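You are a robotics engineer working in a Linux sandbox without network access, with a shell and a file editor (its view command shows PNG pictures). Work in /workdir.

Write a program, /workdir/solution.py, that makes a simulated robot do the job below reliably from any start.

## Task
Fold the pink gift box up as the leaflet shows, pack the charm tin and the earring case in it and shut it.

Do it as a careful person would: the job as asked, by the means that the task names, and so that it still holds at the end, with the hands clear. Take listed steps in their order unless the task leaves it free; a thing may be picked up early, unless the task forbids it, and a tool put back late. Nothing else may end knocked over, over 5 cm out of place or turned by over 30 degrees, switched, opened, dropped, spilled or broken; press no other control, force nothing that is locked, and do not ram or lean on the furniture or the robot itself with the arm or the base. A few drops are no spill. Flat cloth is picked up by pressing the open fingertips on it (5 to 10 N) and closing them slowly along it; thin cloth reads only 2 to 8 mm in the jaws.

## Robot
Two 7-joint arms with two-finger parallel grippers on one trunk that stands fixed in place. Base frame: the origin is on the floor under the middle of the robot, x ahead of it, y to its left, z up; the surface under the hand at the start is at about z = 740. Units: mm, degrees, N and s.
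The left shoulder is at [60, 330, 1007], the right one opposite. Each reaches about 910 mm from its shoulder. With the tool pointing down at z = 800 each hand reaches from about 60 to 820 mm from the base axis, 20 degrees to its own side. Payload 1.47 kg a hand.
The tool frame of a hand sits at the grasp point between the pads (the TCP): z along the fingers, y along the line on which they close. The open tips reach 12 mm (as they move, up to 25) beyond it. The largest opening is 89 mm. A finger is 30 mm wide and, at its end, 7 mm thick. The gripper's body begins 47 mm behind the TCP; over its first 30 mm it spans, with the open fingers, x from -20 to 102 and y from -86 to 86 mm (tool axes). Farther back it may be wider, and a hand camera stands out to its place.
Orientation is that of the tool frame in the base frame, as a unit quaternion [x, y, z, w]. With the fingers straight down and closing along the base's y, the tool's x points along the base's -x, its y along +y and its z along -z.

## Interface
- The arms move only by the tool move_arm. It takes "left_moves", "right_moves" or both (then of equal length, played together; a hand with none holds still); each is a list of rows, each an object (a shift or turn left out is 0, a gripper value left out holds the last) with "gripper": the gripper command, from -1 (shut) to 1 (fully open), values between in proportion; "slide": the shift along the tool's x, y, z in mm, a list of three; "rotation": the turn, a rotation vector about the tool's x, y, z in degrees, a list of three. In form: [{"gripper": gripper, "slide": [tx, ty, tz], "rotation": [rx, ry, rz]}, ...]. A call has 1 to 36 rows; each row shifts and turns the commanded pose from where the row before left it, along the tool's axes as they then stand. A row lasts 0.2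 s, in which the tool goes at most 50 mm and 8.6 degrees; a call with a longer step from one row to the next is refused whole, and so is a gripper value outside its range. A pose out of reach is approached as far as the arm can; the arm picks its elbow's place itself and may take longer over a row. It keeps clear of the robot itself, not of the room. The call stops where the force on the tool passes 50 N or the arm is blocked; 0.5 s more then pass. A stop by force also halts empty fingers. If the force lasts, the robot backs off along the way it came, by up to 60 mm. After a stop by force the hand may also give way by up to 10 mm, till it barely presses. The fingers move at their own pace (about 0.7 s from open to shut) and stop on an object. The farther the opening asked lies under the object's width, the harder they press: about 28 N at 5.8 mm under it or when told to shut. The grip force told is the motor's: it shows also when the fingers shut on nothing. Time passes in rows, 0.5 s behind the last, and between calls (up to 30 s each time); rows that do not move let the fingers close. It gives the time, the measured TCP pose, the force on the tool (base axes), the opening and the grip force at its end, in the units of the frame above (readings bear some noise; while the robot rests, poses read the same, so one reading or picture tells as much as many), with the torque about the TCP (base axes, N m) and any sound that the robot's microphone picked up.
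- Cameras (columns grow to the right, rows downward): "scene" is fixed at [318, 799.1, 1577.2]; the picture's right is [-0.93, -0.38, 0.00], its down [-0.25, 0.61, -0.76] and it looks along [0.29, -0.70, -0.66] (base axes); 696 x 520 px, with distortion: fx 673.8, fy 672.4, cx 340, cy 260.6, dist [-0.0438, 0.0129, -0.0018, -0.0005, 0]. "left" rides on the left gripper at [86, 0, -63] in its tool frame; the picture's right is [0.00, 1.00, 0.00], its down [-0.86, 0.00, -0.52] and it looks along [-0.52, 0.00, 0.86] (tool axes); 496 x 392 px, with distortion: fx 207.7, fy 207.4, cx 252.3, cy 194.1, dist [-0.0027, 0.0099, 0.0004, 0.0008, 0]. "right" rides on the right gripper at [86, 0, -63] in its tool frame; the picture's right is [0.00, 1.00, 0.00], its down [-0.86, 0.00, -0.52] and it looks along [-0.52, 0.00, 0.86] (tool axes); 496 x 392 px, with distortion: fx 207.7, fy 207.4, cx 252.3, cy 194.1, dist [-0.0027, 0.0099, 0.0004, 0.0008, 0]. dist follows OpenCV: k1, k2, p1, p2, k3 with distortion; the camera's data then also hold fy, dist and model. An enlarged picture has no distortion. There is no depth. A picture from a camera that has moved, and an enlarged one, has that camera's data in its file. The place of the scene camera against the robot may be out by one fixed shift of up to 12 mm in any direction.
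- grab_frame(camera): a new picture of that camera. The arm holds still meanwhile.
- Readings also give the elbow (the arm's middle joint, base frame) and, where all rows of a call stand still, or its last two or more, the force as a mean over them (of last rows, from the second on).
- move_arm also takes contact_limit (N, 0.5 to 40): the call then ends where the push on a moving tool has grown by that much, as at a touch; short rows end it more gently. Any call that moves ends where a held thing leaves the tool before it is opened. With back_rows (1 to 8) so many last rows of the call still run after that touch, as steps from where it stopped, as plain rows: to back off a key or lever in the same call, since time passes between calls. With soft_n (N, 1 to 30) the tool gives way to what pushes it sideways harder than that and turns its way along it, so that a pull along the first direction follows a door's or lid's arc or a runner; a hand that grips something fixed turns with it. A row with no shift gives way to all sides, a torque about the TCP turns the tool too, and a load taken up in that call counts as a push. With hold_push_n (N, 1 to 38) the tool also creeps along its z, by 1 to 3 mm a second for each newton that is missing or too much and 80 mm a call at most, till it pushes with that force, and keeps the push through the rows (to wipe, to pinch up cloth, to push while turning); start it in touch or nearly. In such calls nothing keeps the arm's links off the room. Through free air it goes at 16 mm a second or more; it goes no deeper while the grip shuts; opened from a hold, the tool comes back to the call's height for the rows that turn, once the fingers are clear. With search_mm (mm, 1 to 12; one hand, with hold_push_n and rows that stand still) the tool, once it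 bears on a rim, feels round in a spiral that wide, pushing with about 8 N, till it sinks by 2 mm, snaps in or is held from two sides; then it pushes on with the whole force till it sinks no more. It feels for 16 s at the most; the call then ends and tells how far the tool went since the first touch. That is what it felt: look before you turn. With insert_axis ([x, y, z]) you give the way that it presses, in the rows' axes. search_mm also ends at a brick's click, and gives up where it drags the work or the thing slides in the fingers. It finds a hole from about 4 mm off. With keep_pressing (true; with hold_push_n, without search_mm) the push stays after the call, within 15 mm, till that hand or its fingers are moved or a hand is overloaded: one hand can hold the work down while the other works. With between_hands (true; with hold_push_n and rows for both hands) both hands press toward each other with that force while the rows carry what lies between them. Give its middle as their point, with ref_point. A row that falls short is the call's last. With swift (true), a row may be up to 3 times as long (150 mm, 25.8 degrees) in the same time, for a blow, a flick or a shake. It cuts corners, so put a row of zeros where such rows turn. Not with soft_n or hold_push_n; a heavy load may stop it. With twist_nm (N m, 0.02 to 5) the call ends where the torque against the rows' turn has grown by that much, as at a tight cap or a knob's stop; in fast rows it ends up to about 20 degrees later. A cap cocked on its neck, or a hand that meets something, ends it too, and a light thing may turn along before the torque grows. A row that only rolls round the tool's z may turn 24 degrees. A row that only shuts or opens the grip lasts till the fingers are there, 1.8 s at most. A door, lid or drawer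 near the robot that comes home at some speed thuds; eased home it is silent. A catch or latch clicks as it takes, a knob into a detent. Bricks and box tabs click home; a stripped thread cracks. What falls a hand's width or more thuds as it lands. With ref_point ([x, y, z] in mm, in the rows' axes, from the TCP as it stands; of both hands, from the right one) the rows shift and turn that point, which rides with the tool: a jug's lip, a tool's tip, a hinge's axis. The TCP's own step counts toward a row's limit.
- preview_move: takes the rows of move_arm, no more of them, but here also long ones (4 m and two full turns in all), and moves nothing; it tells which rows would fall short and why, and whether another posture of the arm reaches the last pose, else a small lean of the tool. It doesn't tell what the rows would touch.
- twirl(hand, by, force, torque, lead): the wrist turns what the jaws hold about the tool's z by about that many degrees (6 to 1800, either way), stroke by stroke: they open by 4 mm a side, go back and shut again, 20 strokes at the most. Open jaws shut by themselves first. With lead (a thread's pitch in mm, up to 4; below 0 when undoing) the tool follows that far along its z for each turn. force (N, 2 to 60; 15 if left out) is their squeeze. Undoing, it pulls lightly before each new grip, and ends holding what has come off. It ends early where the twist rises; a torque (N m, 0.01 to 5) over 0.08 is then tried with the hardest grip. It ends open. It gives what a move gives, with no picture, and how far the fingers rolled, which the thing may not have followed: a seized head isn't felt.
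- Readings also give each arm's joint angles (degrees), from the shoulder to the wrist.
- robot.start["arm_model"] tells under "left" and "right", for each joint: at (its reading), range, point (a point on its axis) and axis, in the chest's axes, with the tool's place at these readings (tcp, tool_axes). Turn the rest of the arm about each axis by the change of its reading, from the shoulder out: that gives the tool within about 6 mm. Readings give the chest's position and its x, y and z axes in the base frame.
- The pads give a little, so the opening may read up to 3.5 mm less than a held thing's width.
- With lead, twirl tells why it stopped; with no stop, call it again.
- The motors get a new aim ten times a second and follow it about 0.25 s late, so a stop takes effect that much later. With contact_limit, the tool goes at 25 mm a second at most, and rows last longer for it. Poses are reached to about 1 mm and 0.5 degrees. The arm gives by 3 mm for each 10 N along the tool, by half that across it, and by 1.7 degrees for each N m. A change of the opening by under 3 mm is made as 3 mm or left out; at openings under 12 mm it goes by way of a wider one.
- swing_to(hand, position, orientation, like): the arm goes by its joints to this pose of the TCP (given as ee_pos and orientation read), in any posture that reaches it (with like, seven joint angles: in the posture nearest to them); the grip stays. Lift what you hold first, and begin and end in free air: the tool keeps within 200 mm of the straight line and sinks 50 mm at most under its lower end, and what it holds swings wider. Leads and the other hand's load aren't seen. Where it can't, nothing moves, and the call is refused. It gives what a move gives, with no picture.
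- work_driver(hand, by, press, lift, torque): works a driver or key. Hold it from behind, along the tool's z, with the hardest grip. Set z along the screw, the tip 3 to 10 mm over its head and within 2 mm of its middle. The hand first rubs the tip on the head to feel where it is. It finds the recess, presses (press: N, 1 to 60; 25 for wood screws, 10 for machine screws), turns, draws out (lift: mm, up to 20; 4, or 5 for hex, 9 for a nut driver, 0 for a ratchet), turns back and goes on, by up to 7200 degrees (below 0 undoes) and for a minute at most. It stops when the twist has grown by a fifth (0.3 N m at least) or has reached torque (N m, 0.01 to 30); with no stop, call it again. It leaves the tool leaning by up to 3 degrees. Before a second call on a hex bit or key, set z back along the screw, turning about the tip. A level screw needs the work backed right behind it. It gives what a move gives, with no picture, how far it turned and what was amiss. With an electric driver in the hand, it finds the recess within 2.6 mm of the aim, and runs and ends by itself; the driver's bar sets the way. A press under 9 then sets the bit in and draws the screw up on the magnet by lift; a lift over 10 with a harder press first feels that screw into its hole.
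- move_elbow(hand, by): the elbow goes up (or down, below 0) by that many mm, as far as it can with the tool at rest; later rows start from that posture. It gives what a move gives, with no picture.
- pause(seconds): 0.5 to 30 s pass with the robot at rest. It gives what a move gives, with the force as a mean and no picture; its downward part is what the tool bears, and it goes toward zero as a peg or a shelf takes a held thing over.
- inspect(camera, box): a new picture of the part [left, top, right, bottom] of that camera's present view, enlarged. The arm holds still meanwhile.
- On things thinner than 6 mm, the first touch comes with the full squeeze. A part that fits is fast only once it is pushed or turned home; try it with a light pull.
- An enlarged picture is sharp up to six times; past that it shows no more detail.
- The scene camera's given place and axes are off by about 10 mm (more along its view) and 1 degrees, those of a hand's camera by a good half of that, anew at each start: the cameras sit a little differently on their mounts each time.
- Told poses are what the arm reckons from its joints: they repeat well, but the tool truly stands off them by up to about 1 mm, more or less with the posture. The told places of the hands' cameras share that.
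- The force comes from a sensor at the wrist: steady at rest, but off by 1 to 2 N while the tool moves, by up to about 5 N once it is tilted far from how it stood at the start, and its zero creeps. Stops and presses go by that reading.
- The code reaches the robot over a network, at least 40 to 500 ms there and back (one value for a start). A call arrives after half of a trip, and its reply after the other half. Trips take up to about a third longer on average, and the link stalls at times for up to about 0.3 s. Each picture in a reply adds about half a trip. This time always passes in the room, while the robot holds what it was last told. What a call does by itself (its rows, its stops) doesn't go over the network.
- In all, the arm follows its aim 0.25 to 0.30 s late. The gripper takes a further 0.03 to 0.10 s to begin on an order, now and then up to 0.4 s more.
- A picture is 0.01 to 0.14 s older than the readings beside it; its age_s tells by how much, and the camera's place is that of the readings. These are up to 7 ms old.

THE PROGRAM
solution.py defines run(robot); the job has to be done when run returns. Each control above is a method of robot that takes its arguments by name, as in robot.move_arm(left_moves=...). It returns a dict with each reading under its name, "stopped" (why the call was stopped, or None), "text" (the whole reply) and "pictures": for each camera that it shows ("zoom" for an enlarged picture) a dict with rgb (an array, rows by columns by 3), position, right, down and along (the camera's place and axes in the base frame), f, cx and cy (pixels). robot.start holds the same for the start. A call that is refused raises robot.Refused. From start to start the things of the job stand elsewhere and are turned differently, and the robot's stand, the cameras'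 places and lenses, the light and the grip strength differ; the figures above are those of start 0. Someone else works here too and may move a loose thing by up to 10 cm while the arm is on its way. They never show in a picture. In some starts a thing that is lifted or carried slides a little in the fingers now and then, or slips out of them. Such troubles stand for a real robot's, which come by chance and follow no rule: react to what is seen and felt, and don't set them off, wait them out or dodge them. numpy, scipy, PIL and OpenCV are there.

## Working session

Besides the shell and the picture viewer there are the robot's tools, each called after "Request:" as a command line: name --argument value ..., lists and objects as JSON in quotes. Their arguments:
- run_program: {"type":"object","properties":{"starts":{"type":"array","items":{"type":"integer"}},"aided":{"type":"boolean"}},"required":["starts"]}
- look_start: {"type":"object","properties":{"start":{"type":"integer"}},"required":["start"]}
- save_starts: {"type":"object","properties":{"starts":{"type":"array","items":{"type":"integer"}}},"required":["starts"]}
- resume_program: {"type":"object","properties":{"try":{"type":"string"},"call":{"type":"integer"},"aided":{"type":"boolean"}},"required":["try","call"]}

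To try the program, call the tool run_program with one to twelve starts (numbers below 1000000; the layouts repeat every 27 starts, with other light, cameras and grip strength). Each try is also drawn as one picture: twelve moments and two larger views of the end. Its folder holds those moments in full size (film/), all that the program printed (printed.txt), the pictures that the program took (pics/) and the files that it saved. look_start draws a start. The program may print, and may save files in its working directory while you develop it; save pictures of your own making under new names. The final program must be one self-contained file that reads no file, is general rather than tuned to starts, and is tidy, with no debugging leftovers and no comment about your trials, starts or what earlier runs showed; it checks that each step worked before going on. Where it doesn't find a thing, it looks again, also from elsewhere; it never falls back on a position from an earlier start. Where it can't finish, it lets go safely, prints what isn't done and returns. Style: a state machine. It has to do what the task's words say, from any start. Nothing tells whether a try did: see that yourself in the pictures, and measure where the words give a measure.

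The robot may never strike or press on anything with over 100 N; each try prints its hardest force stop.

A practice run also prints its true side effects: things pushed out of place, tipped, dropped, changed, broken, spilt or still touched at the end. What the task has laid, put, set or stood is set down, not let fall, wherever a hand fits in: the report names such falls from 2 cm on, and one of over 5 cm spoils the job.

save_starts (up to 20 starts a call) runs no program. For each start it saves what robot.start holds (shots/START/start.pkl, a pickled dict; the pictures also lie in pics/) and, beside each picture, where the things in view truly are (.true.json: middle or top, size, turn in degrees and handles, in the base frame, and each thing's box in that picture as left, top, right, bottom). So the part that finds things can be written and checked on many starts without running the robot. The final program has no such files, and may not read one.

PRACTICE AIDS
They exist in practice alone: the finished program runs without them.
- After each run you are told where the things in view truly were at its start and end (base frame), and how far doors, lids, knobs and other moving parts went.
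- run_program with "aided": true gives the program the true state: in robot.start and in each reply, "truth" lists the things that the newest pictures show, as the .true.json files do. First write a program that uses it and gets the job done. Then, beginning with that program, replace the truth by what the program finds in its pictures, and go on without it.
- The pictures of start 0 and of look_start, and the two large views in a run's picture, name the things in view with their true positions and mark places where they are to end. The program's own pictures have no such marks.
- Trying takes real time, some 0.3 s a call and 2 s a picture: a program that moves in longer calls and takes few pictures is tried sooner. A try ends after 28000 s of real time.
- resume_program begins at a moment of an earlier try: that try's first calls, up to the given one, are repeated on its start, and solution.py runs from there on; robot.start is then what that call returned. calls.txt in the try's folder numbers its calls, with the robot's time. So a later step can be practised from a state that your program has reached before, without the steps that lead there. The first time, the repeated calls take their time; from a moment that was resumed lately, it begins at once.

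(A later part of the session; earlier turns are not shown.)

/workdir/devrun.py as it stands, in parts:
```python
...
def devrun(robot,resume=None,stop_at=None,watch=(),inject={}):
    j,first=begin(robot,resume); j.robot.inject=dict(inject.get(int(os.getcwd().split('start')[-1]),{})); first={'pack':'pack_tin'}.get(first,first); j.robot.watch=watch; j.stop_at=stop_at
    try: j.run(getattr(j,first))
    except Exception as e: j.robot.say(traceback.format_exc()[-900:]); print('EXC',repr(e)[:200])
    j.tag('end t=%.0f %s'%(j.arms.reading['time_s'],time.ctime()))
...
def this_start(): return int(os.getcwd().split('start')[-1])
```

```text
truly, at the start (base frame, mm): pink gift box middle [541.0, 60.0, 741.0], turned -72.0 degrees; charm tin middle [542.0, 331.0, 748.0], turned -116.0 degrees; pink gift box inside top [542.0, 61.0, 743.0], turned -72.0 degrees; earring case middle [461.0, -260.0, 748.0], turned -145.0 degrees; pink gift box right front ear middle [486.0, -70.0, 741.0], turned to -0.0 degrees (shut 90.0, open 0.0); pink gift box inner wall middle [399.0, 13.0, 741.0], turned to -0.0 degrees (shut 90.0, open 0.0); pink gift box wall top middle [426.0, 22.0, 741.0], turned to -0.0 degrees (shut 90.0, open 0.0); pink gift box right side middle [574.0, -42.0, 741.0], turned to -0.0 degrees (shut 90.0, open 0.0); pink gift box front wall middle [453.0, 31.0, 741.0], turned to -0.0 degrees (shut 90.0, open 0.0); pink gift box left front ear middle [420.0, 133.0, 741.0], turned to -0.0 degrees (shut 90.0, open 0.0); pink gift box left side middle [507.0, 162.0, 741.0], turned to -0.0 degrees (shut 90.0, open 0.0); pink gift box right back ear middle [661.0, -13.0, 741.0], turned to 0.0 degrees (shut 90.0, open 0.0); pink gift box left back ear middle [595.0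, 190.0, 741.0], turned to 0.0 degrees (shut 90.0, open 0.0); pink gift box back wall middle [629.0, 89.0, 741.0], turned to -0.0 degrees (shut 90.0, open 0.0)
truly, at the end (base frame, mm): pink gift box inside top [505.0, -26.0, 743.0], turned -1.0 degrees; pink gift box wall top middle [504.0, -92.0, 793.0], turned to 90.4 degrees (shut 90.0, open 0.0); pink gift box front wall middle [504.0, -95.0, 767.0], turned to 89.4 degrees (shut 90.0, open 0.0); pink gift box lid flap middle [504.0, -83.0, 773.0], turned to 87.8 degrees (shut 90.0, open 0.0); pink gift box inner wall middle [504.0, -88.0, 767.0], turned to 88.8 degrees (shut 90.0, open 0.0); pink gift box lid middle [505.0, -21.0, 793.0], turned to 91.8 degrees (shut 90.0, open 0.0); pink gift box back wall middle [506.0, 40.0, 767.0], turned to 87.5 degrees (shut 90.0, open 0.0); pink gift box left side middle [423.0, -27.0, 767.0], turned to 89.3 degrees (shut 90.0, open 0.0)
truly, parts that move: pink gift box right front ear turns from 90 (shut) to 0 (open) degrees: -0 at the start, -1.3 to 153.5 on the way, 89.6 at the end; pink gift box inner wall turns from 90 (shut) to 0 (open) degrees: -0 at the start, -0 to 109.9 on the way, 88.8 at the end; pink gift box wall top turns from 90 (shut) to 0 (open) degrees: -0 at the start, -0 to 96.3 on the way, 90.4 at the end; pink gift box right side turns from 90 (shut) to 0 (open) degrees: -0 at the start, -0.1 to 134.9 on the way, 89.3 at the end; pink gift box front wall turns from 90 (shut) to 0 (open) degrees: -0 at the start, -0 to 90.5 on the way, 89.4 at the end; pink gift box left front ear turns from 90 (shut) to 0 (open) degrees: -0 at the start, -1.2 to 152.2 on the way, 89.6 at the end; pink gift box left side turns from 90 (shut) to 0 (open) degrees: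 -0 at the start, -0 to 134.9 on the way, 89.3 at the end; pink gift box right back ear turns from 90 (shut) to 0 (open) degrees: 0 at the start, -1.3 to 172 on the way, 89.4 at the end

start 235: the program ran to its end; ended at 805 s after 336 calls; force stops 0; side effects: none; picture: runs/065_start235/film.png
truly, at the start (base frame, mm): pink gift box middle [508.0, -231.0, 741.0], turned 101.0 degrees; charm tin middle [513.0, 83.0, 748.0], turned 98.0 degrees; pink gift box inside top [506.0, -232.0, 743.0], turned 101.0 degrees; earring case middle [510.0, -455.0, 748.0], turned 105.0 degrees; pink gift box left lid wing middle [348.0, -361.0, 741.0], turned to 0.0 degrees (shut 90.0, open 0.0); pink gift box left back ear middle [439.0, -354.0, 741.0], turned to 0.0 degrees (shut 90.0, open 0.0); pink gift box right side middle [487.0, -126.0, 741.0], turned to -0.0 degrees (shut 90.0, open 0.0); pink gift box left side middle [529.0, -336.0, 741.0], turned to -0.0 degrees (shut 90.0, open 0.0); pink gift box lid middle [332.0, -266.0, 741.0], turned to -0.0 degrees (shut 90.0, open 0.0); pink gift box right front ear middle [578.0, -108.0, 741.0], turned to -0.0 degrees (shut 90.0, open 0.0); pink gift box right back ear middle [397.0, -144.0, 741.0], turned to 0.0 degrees (shut 90.0, open 0.0); pink gift box back wall middle [418.0, -249.0, 741.0], turned to -0.0 degrees (shut 90.0, open 0.0); pink gift box lid flap middle [251.0, -283.0, 741.0], turned to -0.0 degrees (shut 90.0, open 0.0); pink gift box right lid wing middle [310.0, -173.0, 741.0], turned to 0.0 degrees (shut 90.0, open 0.0); pink gift box left front ear middle [620.0, -318.0, 741.0], turned to -0.0 degrees (shut 90.0, open 0.0); pink gift box front wall middle [599.0,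 -213.0, 741.0], turned to -0.0 degrees (shut 90.0, open 0.0)
truly, at the end (base frame, mm): pink gift box inside top [504.0, -25.0, 743.0], turned 0.0 degrees; pink gift box wall top middle [503.0, -90.0, 793.0], turned to 88.8 degrees (shut 90.0, open 0.0); pink gift box front wall middle [503.0, -94.0, 767.0], turned to 89.4 degrees (shut 90.0, open 0.0); pink gift box lid flap middle [503.0, -82.0, 777.0], turned to 89.3 degrees (shut 90.0, open 0.0); pink gift box back wall middle [504.0, 41.0, 767.0], turned to 87.3 degrees (shut 90.0, open 0.0); pink gift box lid middle [504.0, -19.0, 795.0], turned to 89.9 degrees (shut 90.0, open 0.0); pink gift box left lid wing middle [427.0, -23.0, 777.0], turned to 91.0 degrees (shut 90.0, open 0.0); pink gift box left side middle [422.0, -27.0, 767.0], turned to 89.1 degrees (shut 90.0, open 0.0)
truly, parts that move: pink gift box left lid wing turns from 90 (shut) to 0 (open) degrees: 0 at the start, 0 to 172 on the way, 91 at the end; pink gift box left back ear turns from 90 (shut) to 0 (open) degrees: 0 at the start, -1.9 to 172 on the way, 89.4 at the end; pink gift box right side turns from 90 (shut) to 0 (open) degrees: -0 at the start, -0.1 to 135.9 on the way, 89.1 at the end; pink gift box left side turns from 90 (shut) to 0 (open) degrees: -0 at the start, -0 to 135.4 on the way, 89.1 at the end; pink gift box lid turns from 90 (shut) to 0 (open) degrees: -0 at the start, -0.1 to 90.4 on the way, 89.9 at the end; pink gift box right front ear turns from 90 (shut) to 0 (open) degrees: -0 at the start, -2.7 to 152.9 on the way, 89.6 at the end; pink gift box right back ear turns from 90 (shut) to 0 (open) degrees: 0 at the start, -2.7 to 172 on the way, 89.4 at the end; pink gift box back wall turns from 90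 (shut) to 0 (open) degrees: -0 at the start, -0.2 to 90.5 on the way, 87.3 at the end

start 236: the program ran to its end; ended at 740 s after 309 calls; force stops 0; side effects: none; picture: runs/065_start236/film.png
truly, at the start (base frame, mm): pink gift box middle [524.0, -98.0, 741.0], turned -127.0 degrees; charm tin middle [531.0, 212.0, 748.0], turned 152.0 degrees; pink gift box inside top [525.0, -99.0, 743.0], turned -127.0 degrees; earring case middle [513.0, -324.0, 748.0], turned 32.0 degrees; pink gift box right back ear middle [532.0, -238.0, 741.0], turned to 0.0 degrees (shut 90.0, open 0.0); pink gift box right side middle [459.0, -183.0, 741.0], turned to -0.0 degrees (shut 90.0, open 0.0); pink gift box right lid wing middle [610.0, -285.0, 741.0], turned to 0.0 degrees (shut 90.0, open 0.0); pink gift box back wall middle [597.0, -154.0, 741.0], turned to -0.0 degrees (shut 90.0, open 0.0); pink gift box lid middle [666.0, -207.0, 741.0], turned to -0.0 degrees (shut 90.0, open 0.0); pink gift box right front ear middle [385.0, -126.0, 741.0], turned to -0.0 degrees (shut 90.0, open 0.0); pink gift box inner wall middle [405.0, -7.0, 741.0], turned to -0.0 degrees (shut 90.0, open 0.0); pink gift box front wall middle [451.0, -42.0, 741.0], turned to -0.0 degrees (shut 90.0, open 0.0); pink gift box wall top middle [428.0, -24.0, 741.0], turned to -0.0 degrees (shut 90.0, open 0.0); pink gift box lid flap middle [731.0, -257.0, 741.0], turned to 0.0 degrees (shut 90.0, open 0.0); pink gift box left front ear middle [516.0, 44.0, 741.0], turned to -0.0 degrees (shut 90.0, open 0.0); pink gift box left back ear middle [662.0, -69.0, 741.0], turned to 0.0 degrees (shut 90.0, open 0.0)
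truly, at the end (base frame, mm): pink gift box inside top [502.0, -27.0, 743.0], turned 0.0 degrees; pink gift box wall top middle [503.0, -92.0, 793.0], turned to 89.5 degrees (shut 90.0, open 0.0); pink gift box front wall middle [503.0, -96.0, 767.0], turned to 89.4 degrees (shut 90.0, open 0.0); pink gift box lid flap middle [503.0, -84.0, 778.0], turned to 89.5 degrees (shut 90.0, open 0.0); pink gift box inner wall middle [503.0, -88.0, 767.0], turned to 89.7 degrees (shut 90.0, open 0.0); pink gift box lid middle [502.0, -21.0, 796.0], turned to 89.8 degrees (shut 90.0, open 0.0); pink gift box left back ear middle [449.0, 34.0, 767.0], turned to 89.4 degrees (shut 90.0, open 0.0); pink gift box left lid wing middle [425.0, -26.0, 777.0], turned to 89.8 degrees (shut 90.0, open 0.0); pink gift box back wall middle [502.0, 39.0, 767.0], turned to 87.3 degrees (shut 90.0, open 0.0); pink gift box left side middle [420.0, -29.0, 767.0], turned to 89.2 degrees (shut 90.0, open 0.0)
truly, parts that move: pink gift box right back ear turns from 90 (shut) to 0 (open) degrees: 0 at the start, -0.4 to 172 on the way, 89.4 at the end; pink gift box right side turns from 90 (shut) to 0 (open) degrees: -0 at the start, -0 to 134.4 on the way, 89.2 at the end; pink gift box right lid wing turns from 90 (shut) to 0 (open) degrees: 0 at the start, 0 to 172 on the way, 90.4 at the end; pink gift box back wall turns from 90 (shut) to 0 (open) degrees: -0 at the start, -0.2 to 90.5 on the way, 87.3 at the end; pink gift box lid turns from 90 (shut) to 0 (open) degrees: -0 at the start, -0.1 to 89.8 on the way, 89.8 at the end; pink gift box right front ear turns from 90 (shut) to 0 (open) degrees: -0 at the start, -0.5 to 155.1 on the way, 89.6 at the end; pink gift box inner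 wall turns from 90 (shut) to 0 (open) degrees: -0 at the start, -0 to 111.2 on the way, 89.7 at the end; pink gift box front wall turns from 90 (shut) to 0 (open) degrees: -0 at the start, -0 to 90.5 on the way, 89.4 at the end
```

```bash
cd /workdir; cat runs/065_start232/printed.txt; wc -l runs/065_start232/calls.txt; sed -n '150,223p' runs/065_start232/calls.txt | cut -c1-200; ls runs/065_start232/pics | tail -20
```

```text
Trouble in locking the front wall: a pose is out of reach
Trouble in locking the front wall: the front end does not overhang the table
Trouble in locking the front wall: the front end does not overhang the table
Trouble in locking the front wall: the front end does not overhang the table
Not done: locking the front wall; folding the lid's wings; turning the box; folding the flap; raising the back wall; packing the charm tin; packing the earring case; shutting the lid
223 runs/065_start232/calls.txt
150 346.5 s move_arm
151 350.1 s move_arm
152 350.1 s grab_frame
153 353.1 s move_arm
154 356.7 s move_arm
155 358.9 s move_arm
156 362.7 s move_arm
157 366.2 s move_arm
158 366.3 s grab_frame
159 370.4 s move_arm
160 373.8 s move_arm
161 375.8 s move_arm
162 375.8 s grab_frame
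163 380.6 s swing_to
164 382.8 s move_arm
165 386.3 s move_arm
166 390.1 s move_arm
167 392.0 s move_arm
168 394.0 s move_arm
169 395.6 s move_arm
170 399.0 s swing_to
171 400.2 s move_arm
172 403.3 s swing_to
173 405.9 s move_arm
174 405.9 s grab_frame
175 409.2 s move_arm
176 413.0 s move_arm
177 416.4 s move_arm
178 418.4 s move_arm
179 419.6 s move_arm
180 419.7 s grab_frame
181 422.4 s swing_to
182 424.7 s move_arm
183 428.4 s move_arm
184 430.4 s move_arm
185 432.4 s move_arm
186 433.8 s move_arm
187 436.9 s swing_to
188 439.0 s move_arm
189 442.2 s swing_to
190 444.9 s move_arm
191 444.9 s grab_frame
192 448.5 s move_arm
193 452.3 s move_arm
194 455.7 s move_arm
195 457.7 s move_arm
196 459.1 s move_arm
197 459.1 s grab_frame
198 462.0 s swing_to
199 464.2 s move_arm
200 467.6 s move_arm
201 469.9 s move_arm
202 471.9 s move_arm
203 473.3 s move_arm
204 476.4 s swing_to
205 478.2 s move_arm
206 481.8 s swing_to
207 484.4 s move_arm
208 484.4 s grab_frame
209 487.6 s move_arm
210 491.4 s move_arm
211 494.8 s move_arm
212 496.8 s move_arm
213 498.0 s move_arm
214 498.0 s grab_frame
215 500.8 s swing_to
216 503.1 s move_arm
217 506.5 s move_arm
218 509.6 s move_arm
219 511.6 s move_arm
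220 512.9 s move_arm
221 516.1 s swing_to
222 517.9 s move_arm
223 521.4 s swing_to
177_right.json
177_right.png
186_right.json
186_right.png
193_right.json
193_right.png
198_right.json
198_right.png
211_left.json
211_left.png
218_right.json
218_right.png
230_left.json
230_left.png
236_right.json
236_right.png
248_left.json
248_left.png
255_right.json
255_right.png
```

View /workdir/runs/065_start232/film.png

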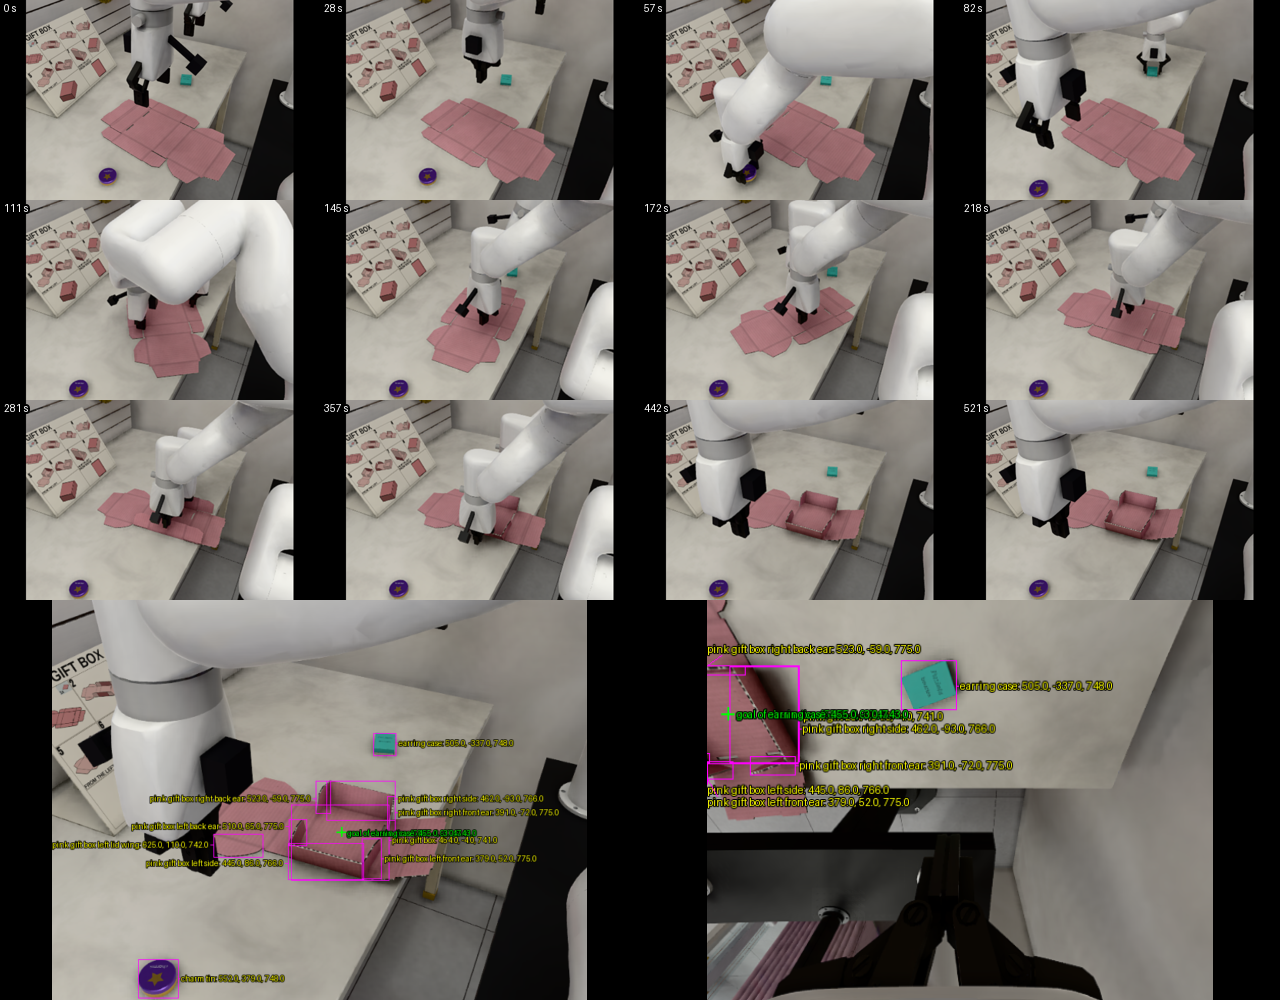

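```bash
cd /workdir; grep -l "start16 " logs/*.txt; for f in logs/04[3-9].txt logs/05*.txt logs/06*.txt; do echo $f $(head -1 $f | grep -o 'start[0-9]*') $(grep -m1 -o 'P1 [0-9.]*' $f) $(grep -m1 'crease_front_wall' $f | grep -o 'true \[[^]]*\] [-0-9.]*'); done; sed -n '155,176p' runs/065_start232/calls.txt | tr '\n' ';'; ls runs/065_start232/film
```

```text
logs/033.txt
logs/043.txt start15 P1 440.0 true [447.0, 4.0, 741.0] -94.0
logs/044.txt start13 P1 441.0 true [442.0, 0.0, 741.0] -89.0
logs/045.txt start20 P1 440.0 true [443.0, 2.0, 741.0] -90.0
logs/046.txt start24 P1 441.0 true [443.0, 2.0, 741.0] -92.0
logs/047.txt start19 P1 441.0 true [447.0, 3.0, 741.0] -92.0
logs/048.txt start7 P1 491.0 true [496.0, -3.0, 741.0] -87.0
logs/049.txt start26 P1 443.0 true [446.0, 1.0, 741.0] -89.0
logs/050.txt start10 P1 441.0 true [444.0, 1.0, 741.0] -92.0
logs/051.txt start4 P1 489.0 true [490.0, 0.0, 741.0] -91.0
logs/052.txt start23 P1 491.0 true [495.0, 3.0, 741.0] -92.0
logs/053.txt start12 P1 489.0 true [493.0, -2.0, 741.0] -88.0
logs/054.txt start14 P1 489.0 true [490.0, -4.0, 741.0] -91.0
logs/055.txt start15 P1 440.0 true [450.0, 4.0, 741.0] -93.0
logs/056.txt start112 P1 489.0 true [492.0, 2.0, 741.0] -92.0
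logs/057.txt start111 P1 440.0 true [448.0, 1.0, 741.0] -89.0
logs/058.txt start113 P1 441.0 true [442.0, -1.0, 741.0] -90.0
logs/059.txt start23 P1 491.0 true [497.0, 5.0, 741.0] -91.0
logs/060.txt start26 P1 441.0 true [446.0, 1.0, 741.0] -89.0
logs/061.txt start108 P1 489.0 true [491.0, -1.0, 741.0] -88.0
logs/062.txt start116 P1 441.0 true [446.0, -3.0, 741.0] -87.0
logs/063.txt start103 P1 513.0 true [517.0, 2.0, 741.0] -93.0
logs/064.txt start109 P1 491.0 true [496.0, 2.0, 741.0] -93.0
logs/065.txt start110 P1 491.0 true [492.0, 0.0, 741.0] -88.0
logs/066.txt start114 P1 489.0 true [491.0, 2.0, 741.0] -91.0
155 358.9 s move_arm;156 362.7 s move_arm;157 366.2 s move_arm;158 366.3 s grab_frame;159 370.4 s move_arm;160 373.8 s move_arm;161 375.8 s move_arm;162 375.8 s grab_frame;163 380.6 s swing_to;164 382.8 s move_arm;165 386.3 s move_arm;166 390.1 s move_arm;167 392.0 s move_arm;168 394.0 s move_arm;169 395.6 s move_arm;170 399.0 s swing_to;171 400.2 s move_arm;172 403.3 s swing_to;173 405.9 s move_arm;174 405.9 s grab_frame;175 409.2 s move_arm;176 413.0 s move_arm;00_0s.png
01_28s.png
02_57s.png
03_82s.png
04_111s.png
05_145s.png
06_172s.png
07_218s.png
08_281s.png
09_357s.png
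10_442s.png
11_521s.png
```

```bash
cd /workdir; cat dev.py | head -60; cat kin.py | head -60; cat jstat.py
```

```text
import pickle,json,time,glob
for f in sorted(glob.glob('/workdir/src/[a-d]_*.py')): exec(open(f).read())
np.set_printoptions(precision=2,suppress=True,linewidth=160)
def overlay(v,box,k=2,edges=True):
    im=cv2.resize(v.picture['rgb'],None,fx=k,fy=k,interpolation=cv2.INTER_CUBIC)
    S=lambda p:np.round(((p+0.5)*k-0.5)*16).astype(np.int32)
    for _,pl in box.faces(v.eye).values(): cv2.polylines(im,[S(v.project(pl))],True,(0,0,255),1,cv2.LINE_AA,4)
    if edges:
        e=find_edges(v,box,2)
        for p,f in zip(e.pixel,e.found): cv2.circle(im,tuple(int(x) for x in S(p)),24,(0,200,0) if f else (255,0,0),-1,cv2.LINE_AA,4)
    return im
def sheet(ims,name,cols=3):
    h,w=ims[0].shape[:2]; ims=[cv2.resize(i,(w,h)) for i in ims]+[np.zeros_like(ims[0])]*(-len(ims)%cols)
    cv2.imwrite('/workdir/my/'+name,np.vstack([np.hstack(ims[i:i+cols]) for i in range(0,len(ims),cols)])[:,:,::-1])
def truth(s):
    T={}
    for c in('scene','left','right'):
        for t in json.load(open(f'/workdir/shots/{s}/pics/000_{c}.true.json'))['things']: T[t['name']]=t
    return T
def load(run,name,mount=np.zeros(6)):
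    p=json.load(open(f'/workdir/runs/{run}/pics/{name}.json'))
    p={k:(np.array(v) if isinstance(v,list) else v) for k,v in p.items()}
    p['rgb']=cv2.imread(f'/workdir/runs/{run}/pics/{name}.png')[:,:,::-1].copy()
    return View(name.split('_')[1],p,mount)
import numpy as np, pickle
from scipy.spatial.transform import Rotation as Rot
S=pickle.load(open('/workdir/shots/0/start.pkl','rb'))
def rodr(a,t):
    K=np.array([[0,-a[2],a[1]],[a[2],0,-a[0]],[-a[1],a[0],0]]); return np.eye(3)+np.sin(t)*K+(1-np.cos(t))*K@K
class Arm:
    def __init__(s,h,start=S):
        m=start['arm_model'][h]; s.q0=np.radians(m['at']); s.lim=np.radians(m['range'])
        s.pt=np.array(m['point'])+[0,0,1007]; s.ax=np.array(m['axis']); s.ax/=np.linalg.norm(s.ax,axis=1)[:,None]
        s.tcp=np.array(m['tcp'])+[0,0,1007]; s.R=np.array(m['tool_axes']).T
    def fk(s,q):
        R=np.eye(3); t=np.zeros(3); P=[];A=[]
        for i in range(7):
            P.append(R@s.pt[i]+t); A.append(R@s.ax[i])
            Ri=rodr(s.ax[i],q[i]-s.q0[i]); t=t+R@(s.pt[i]-Ri@s.pt[i]); R=R@Ri
        return R@s.tcp+t,R@s.R,np.array(P),np.array(A)
    def ik(s,p,R,q,it=60):
        q=q.copy()
        for _ in range(it):
            pp,RR,P,A=s.fk(q)
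            e=np.r_[(p-pp)/300,Rot.from_matrix(R@RR.T).as_rotvec()]
            if np.linalg.norm(e)<1e-3: return q,True
            J=np.vstack([np.cross(A,pp-P).T/300,A.T])
            d=J.T@np.linalg.solve(J@J.T+1e-3*np.eye(6),e); d*=min(1,0.3/np.abs(d).max())
            q=np.clip(q+d,s.lim[:,0],s.lim[:,1])
        return q,False
if __name__=='__main__':
    np.set_printoptions(precision=1,suppress=True)
    for h in('left','right'):
        a=Arm(h); p,R,P,A=a.fk(np.zeros(7)); print(h,p,R,P,A,sep='\n')
        p,R,P,A=a.fk(np.radians([31.2, 58.7, 10.2, 21.7, 8.1, 120.3, -138.8])); print(p,Rot.from_matrix(R).as_quat()*100)
def natural(a,p,R,q3=0.):
    """IK with joint 3 held near q3 (elbow up)."""
    sg=a.ax[0][2]
    d=p-R[:,2]*247-a.pt[0]
    best=None
    for q7 in (0,2.2,-2.2):
      for q5 in (0,1.2,-1.2):
        q=np.array([sg*np.arctan2(d[1],d[0]),0.3,np.radians(q3),1.8,q5,1.1,q7])
        for _ in range(80):
            pp,RR,P,A=a.fk(q)
            e=np.r_[(p-pp)/300,Rot.from_matrix(R@RR.T).as_rotvec()]
            if np.linalg.norm(e)<1e-3: break
            J=np.vstack([np.cross(A,pp-P).T/300,A.T]); J[:,2]=0
            dq=J.T@np.linalg.solve(J@J.T+1e-4*np.eye(6),e); dq*=min(1,0.4/np.abs(dq).max())
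            q=np.clip(q+dq,a.lim[:,0],a.lim[:,1])
        else: continue
        c=abs(q[4])+0.3*abs(q[6])+(5 if q[3]>np.radians(165) else 0)
        if best is None or c<best[0]: best=(c,q)
        if abs(q[4])<1.5: return q
    return None if best is None else best[1]
import sys,collections
W=collections.defaultdict(list)
for n in sys.argv[1:]:
    for l in open(f'jl/{int(n):03d}.txt'):
        a,e,fn=l.split('|'); a=a.split(); q=list(map(float,a[2:])); e=list(map(float,e.split())); fn=fn.strip()
        why=[f'J{i+1}' for i in(0,2,4,6) if abs(q[i])>160]+(['elbowy'] if abs(e[1])>490 else [])+(['J4'] if q[3]>168 else [])
        if why: W[(a[1],fn,' '.join(why))].append((n,a[0],q,e))
for k,v in sorted(W.items(),key=lambda kv:-len(kv[1])): print(len(v),k,sorted({x[0] for x in v}),v[0][1:])
```

```bash
cd /workdir; cp solution.py final_065.py; cat solution_devstub.py; cat > solution.py <<'E'
exec(open('/workdir/devrun.py').read())
def run(robot):
    s=this_start()
    if s==232: devrun(robot,stop_at='fold_wings',watch=['crease_front_wall'])
    else: devrun(robot,watch=['tuck_flap','lower_lid'])
E
```

```text
exec(open('/workdir/devrun.py').read())
INJ={109:{'pinch_inner_wall':2},110:{'pinch_inner_wall':3},111:{'press_tabs_home':3}}
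if this_start() in (112,113): short_reach(560.0)
def run(robot): devrun(robot,inject=INJ,watch=['press_tabs_home'])
```

Request:
run_program --starts '[232,226,236]' --aided true

```text
start 232: the program ran to its end; ended at 457 s after 200 calls; force stops 0; side effects: none; picture: runs/066_start232/film.png
truly, at the start (base frame, mm): pink gift box middle [497.0, 69.0, 741.0], turned 81.0 degrees; charm tin middle [507.0, 309.0, 748.0], turned 31.0 degrees; pink gift box inside top [495.0, 70.0, 743.0], turned 81.0 degrees; earring case middle [503.0, -259.0, 748.0], turned -161.0 degrees; pink gift box right back ear middle [424.0, 190.0, 741.0], turned to 0.0 degrees (shut 90.0, open 0.0); pink gift box right lid wing middle [332.0, 193.0, 741.0], turned to 0.0 degrees (shut 90.0, open 0.0); pink gift box left side middle [480.0, -36.0, 741.0], turned to -0.0 degrees (shut 90.0, open 0.0); pink gift box right side middle [514.0, 175.0, 741.0], turned to -0.0 degrees (shut 90.0, open 0.0); pink gift box left back ear middle [389.0, -21.0, 741.0], turned to 0.0 degrees (shut 90.0, open 0.0); pink gift box back wall middle [406.0, 84.0, 741.0], turned to -0.0 degrees (shut 90.0, open 0.0); pink gift box lid middle [320.0, 98.0, 741.0], turned to -0.0 degrees (shut 90.0, open 0.0); pink gift box left front ear middle [571.0, -51.0, 741.0], turned to -0.0 degrees (shut 90.0, open 0.0); pink gift box lid flap middle [239.0, 111.0, 741.0], turned to -0.0 degrees (shut 90.0, open 0.0); pink gift box left lid wing middle [302.0, 4.0, 741.0], turned to 0.0 degrees (shut 90.0, open 0.0); pink gift box right front ear middle [605.0, 160.0, 741.0], turned to -0.0 degrees (shut 90.0, open 0.0); pink gift box front wall middle [588.0, 55.0, 741.0], turned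 to -0.0 degrees (shut 90.0, open 0.0)
truly, at the end (base frame, mm): pink gift box middle [445.0, -2.0, 742.0], turned -87.0 degrees; charm tin middle [552.0, 379.0, 748.0], turned 30.0 degrees; pink gift box inside top [447.0, -2.0, 743.0], turned -87.0 degrees; earring case middle [505.0, -336.0, 748.0], turned -161.0 degrees; pink gift box right side middle [449.0, -83.0, 767.0], turned to 91.0 degrees (shut 90.0, open 0.0); pink gift box left side middle [440.0, 79.0, 767.0], turned to 91.0 degrees (shut 90.0, open 0.0); pink gift box left back ear middle [505.0, 54.0, 767.0], turned to 89.7 degrees (shut 90.0, open 0.0); pink gift box right back ear middle [512.0, -50.0, 767.0], turned to 87.4 degrees (shut 90.0, open 0.0); pink gift box right front ear middle [384.0, -57.0, 766.0], turned to 89.6 degrees (shut 90.0, open 0.0); pink gift box wall top middle [381.0, -5.0, 792.0], turned to 93.5 degrees (shut 90.0, open 0.0); pink gift box left front ear middle [379.0, 46.0, 766.0], turned to 89.6 degrees (shut 90.0, open 0.0); pink gift box inner wall middle [385.0, -5.0, 767.0], turned to 85.7 degrees (shut 90.0, open 0.0); pink gift box front wall middle [378.0, -5.0, 767.0], turned to 89.5 degrees (shut 90.0, open 0.0); pink gift box back wall middle [537.0, 4.0, 742.0], turned to -0.2 degrees (shut 90.0, open 0.0); pink gift box left lid wing middle [621.0, 104.0, 742.0], turned to 0.6 degrees (shut 90.0, open 0.0); pink gift box right lid wing middle [632.0, -87.0, 742.0], turned to 0.2 degrees (shut 90.0, open 0.0)
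truly, parts that move: pink gift box right back ear turns from 90 (shut) to 0 (open) degrees: 0 at the start, -3.4 to 168.4 on the way, 87.4 at the end; pink gift box right lid wing turns from 90 (shut) to 0 (open) degrees: 0 at the start, 0 to 0.2 on the way, 0.2 at the end; pink gift box left side turns from 90 (shut) to 0 (open) degrees: -0 at the start, -0.1 to 135.7 on the way, 91 at the end; pink gift box right side turns from 90 (shut) to 0 (open) degrees: -0 at the start, -0 to 136.3 on the way, 91 at the end; pink gift box left back ear turns from 90 (shut) to 0 (open) degrees: 0 at the start, -2.4 to 172 on the way, 89.7 at the end; pink gift box back wall turns from 90 (shut) to 0 (open) degrees: -0 at the start, -0.2 to 0.2 on the way, -0.2 at the end; pink gift box lid turns from 90 (shut) to 0 (open) degrees: -0 at the start, -0.1 to 0.1 on the way, 0.1 at the end; pink gift box left front ear turns from 90 (shut) to 0 (open) degrees: -0 at the start, -2.5 to 152.7 on the way, 89.6 at the end
log 069

start 226: the program ran to its end; ended at 720 s after 299 calls; force stops 0; side effects: none; picture: runs/066_start226/film.png
truly, at the start (base frame, mm): pink gift box middle [503.0, 11.0, 741.0], turned -97.0 degrees; charm tin middle [488.0, 207.0, 748.0], turned 98.0 degrees; pink gift box inside top [505.0, 11.0, 743.0], turned -97.0 degrees; earring case middle [537.0, -240.0, 748.0], turned 128.0 degrees; pink gift box right side middle [489.0, -95.0, 741.0], turned to -0.0 degrees (shut 90.0, open 0.0); pink gift box right front ear middle [398.0, -83.0, 741.0], turned to -0.0 degrees (shut 90.0, open 0.0); pink gift box left front ear middle [425.0, 129.0, 741.0], turned to -0.0 degrees (shut 90.0, open 0.0); pink gift box left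 side middle [517.0, 117.0, 741.0], turned to -0.0 degrees (shut 90.0, open 0.0); pink gift box right back ear middle [580.0, -107.0, 741.0], turned to 0.0 degrees (shut 90.0, open 0.0); pink gift box front wall middle [411.0, 23.0, 741.0], turned to -0.0 degrees (shut 90.0, open 0.0); pink gift box wall top middle [383.0, 27.0, 741.0], turned to -0.0 degrees (shut 90.0, open 0.0); pink gift box inner wall middle [355.0, 30.0, 741.0], turned to -0.0 degrees (shut 90.0, open 0.0); pink gift box left back ear middle [608.0, 105.0, 741.0], turned to 0.0 degrees (shut 90.0, open 0.0); pink gift box back wall middle [595.0, -1.0, 741.0], turned to -0.0 degrees (shut 90.0, open 0.0); pink gift box right lid wing middle [671.0, -108.0, 741.0], turned to 0.0 degrees (shut 90.0, open 0.0); pink gift box lid middle [681.0, -12.0, 741.0], turned to -0.0 degrees (shut 90.0, open 0.0)
truly, at the end (base frame, mm): pink gift box inside top [503.0, -23.0, 743.0], turned 0.0 degrees; pink gift box wall top middle [504.0, -88.0, 792.0], turned to 91.1 degrees (shut 90.0, open 0.0); pink gift box front wall middle [504.0, -92.0, 767.0], turned to 89.4 degrees (shut 90.0, open 0.0); pink gift box lid flap middle [504.0, -80.0, 775.0], turned to 88.3 degrees (shut 90.0, open 0.0); pink gift box inner wall middle [504.0, -84.0, 767.0], turned to 88.1 degrees (shut 90.0, open 0.0); pink gift box back wall middle [503.0, 43.0, 767.0], turned to 87.4 degrees (shut 90.0, open 0.0); pink gift box lid middle [503.0, -17.0, 794.0], turned to 91.1 degrees (shut 90.0, open 0.0); pink gift box left lid wing middle [427.0, -21.0, 775.0], turned to 91.0 degrees (shut 90.0, open 0.0); pink gift box left side middle [422.0, -25.0, 767.0], turned to 91.0 degrees (shut 90.0, open 0.0)
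truly, parts that move: pink gift box right side turns from 90 (shut) to 0 (open) degrees: -0 at the start, -0 to 135 on the way, 91 at the end; pink gift box right front ear turns from 90 (shut) to 0 (open) degrees: -0 at the start, -1.4 to 152.3 on the way, 89.6 at the end; pink gift box left front ear turns from 90 (shut) to 0 (open) degrees: -0 at the start, -1 to 152.5 on the way, 89.6 at the end; pink gift box left side turns from 90 (shut) to 0 (open) degrees: -0 at the start, -0 to 134.7 on the way, 91 at the end; pink gift box right back ear turns from 90 (shut) to 0 (open) degrees: 0 at the start, -1.4 to 172 on the way, 89.5 at the end; pink gift box front wall turns from 90 (shut) to 0 (open) degrees: -0 at the start, -0 to 90.5 on the way, 89.4 at the end; pink gift box wall top turns from 90 (shut) to 0 (open) degrees: -0 at the start, -0 to 97.5 on the way, 91.1 at the end; pink gift box inner wall turns from 90 (shut) to 0 (open) degrees: -0 at the start, -0 to 110.1 on the way, 88.1 at the end
log 068

start 236: the program ran to its end; ended at 804 s after 340 calls; force stops 0; side effects: none; picture: runs/066_start236/film.png
truly, at the start (base frame, mm): pink gift box middle [524.0, -98.0, 741.0], turned -127.0 degrees; charm tin middle [531.0, 212.0, 748.0], turned 152.0 degrees; pink gift box inside top [525.0, -99.0, 743.0], turned -127.0 degrees; earring case middle [513.0, -324.0, 748.0], turned 32.0 degrees; pink gift box right back ear middle [532.0, -238.0, 741.0], turned to 0.0 degrees (shut 90.0, open 0.0); pink gift box right side middle [459.0, -183.0, 741.0], turned to -0.0 degrees (shut 90.0, open 0.0); pink gift box right lid wing middle [610.0, -285.0, 741.0], turned to 0.0 degrees (shut 90.0, open 0.0); pink gift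 box back wall middle [597.0, -154.0, 741.0], turned to -0.0 degrees (shut 90.0, open 0.0); pink gift box lid middle [666.0, -207.0, 741.0], turned to -0.0 degrees (shut 90.0, open 0.0); pink gift box right front ear middle [385.0, -126.0, 741.0], turned to -0.0 degrees (shut 90.0, open 0.0); pink gift box inner wall middle [405.0, -7.0, 741.0], turned to -0.0 degrees (shut 90.0, open 0.0); pink gift box front wall middle [451.0, -42.0, 741.0], turned to -0.0 degrees (shut 90.0, open 0.0); pink gift box wall top middle [428.0, -24.0, 741.0], turned to -0.0 degrees (shut 90.0, open 0.0); pink gift box lid flap middle [731.0, -257.0, 741.0], turned to 0.0 degrees (shut 90.0, open 0.0); pink gift box left front ear middle [516.0, 44.0, 741.0], turned to -0.0 degrees (shut 90.0, open 0.0); pink gift box left back ear middle [662.0, -69.0, 741.0], turned to 0.0 degrees (shut 90.0, open 0.0)
truly, at the end (base frame, mm): pink gift box inside top [504.0, -27.0, 743.0], turned 1.0 degrees; pink gift box wall top middle [505.0, -92.0, 793.0], turned to 88.8 degrees (shut 90.0, open 0.0); pink gift box front wall middle [505.0, -95.0, 767.0], turned to 89.4 degrees (shut 90.0, open 0.0); pink gift box lid flap middle [505.0, -84.0, 778.0], turned to 89.4 degrees (shut 90.0, open 0.0); pink gift box inner wall middle [505.0, -88.0, 767.0], turned to 90.4 degrees (shut 90.0, open 0.0); pink gift box lid middle [504.0, -21.0, 796.0], turned to 89.8 degrees (shut 90.0, open 0.0); pink gift box left lid wing middle [427.0, -26.0, 777.0], turned to 90.0 degrees (shut 90.0, open 0.0); pink gift box left back ear middle [449.0, 34.0, 767.0], turned to 89.4 degrees (shut 90.0, open 0.0); pink gift box back wall middle [503.0, 39.0, 767.0], turned to 87.3 degrees (shut 90.0, open 0.0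); pink gift box left side middle [422.0, -30.0, 767.0], turned to 89.1 degrees (shut 90.0, open 0.0)
truly, parts that move: pink gift box right back ear turns from 90 (shut) to 0 (open) degrees: 0 at the start, -0.4 to 172 on the way, 89.4 at the end; pink gift box right side turns from 90 (shut) to 0 (open) degrees: -0 at the start, -0 to 134.3 on the way, 89.1 at the end; pink gift box right lid wing turns from 90 (shut) to 0 (open) degrees: 0 at the start, 0 to 172 on the way, 90.4 at the end; pink gift box back wall turns from 90 (shut) to 0 (open) degrees: -0 at the start, -0.2 to 90.5 on the way, 87.3 at the end; pink gift box lid turns from 90 (shut) to 0 (open) degrees: -0 at the start, -0.1 to 89.8 on the way, 89.8 at the end; pink gift box right front ear turns from 90 (shut) to 0 (open) degrees: -0 at the start, -0.4 to 152.7 on the way, 89.6 at the end; pink gift box inner wall turns from 90 (shut) to 0 (open) degrees: -0 at the start, -0 to 111 on the way, 90.4 at the end; pink gift box front wall turns from 90 (shut) to 0 (open) degrees: -0 at the start, -0 to 90.5 on the way, 89.4 at the end
log 067
Trouble in packing the charm tin: the charm tin does not lie in the box
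```

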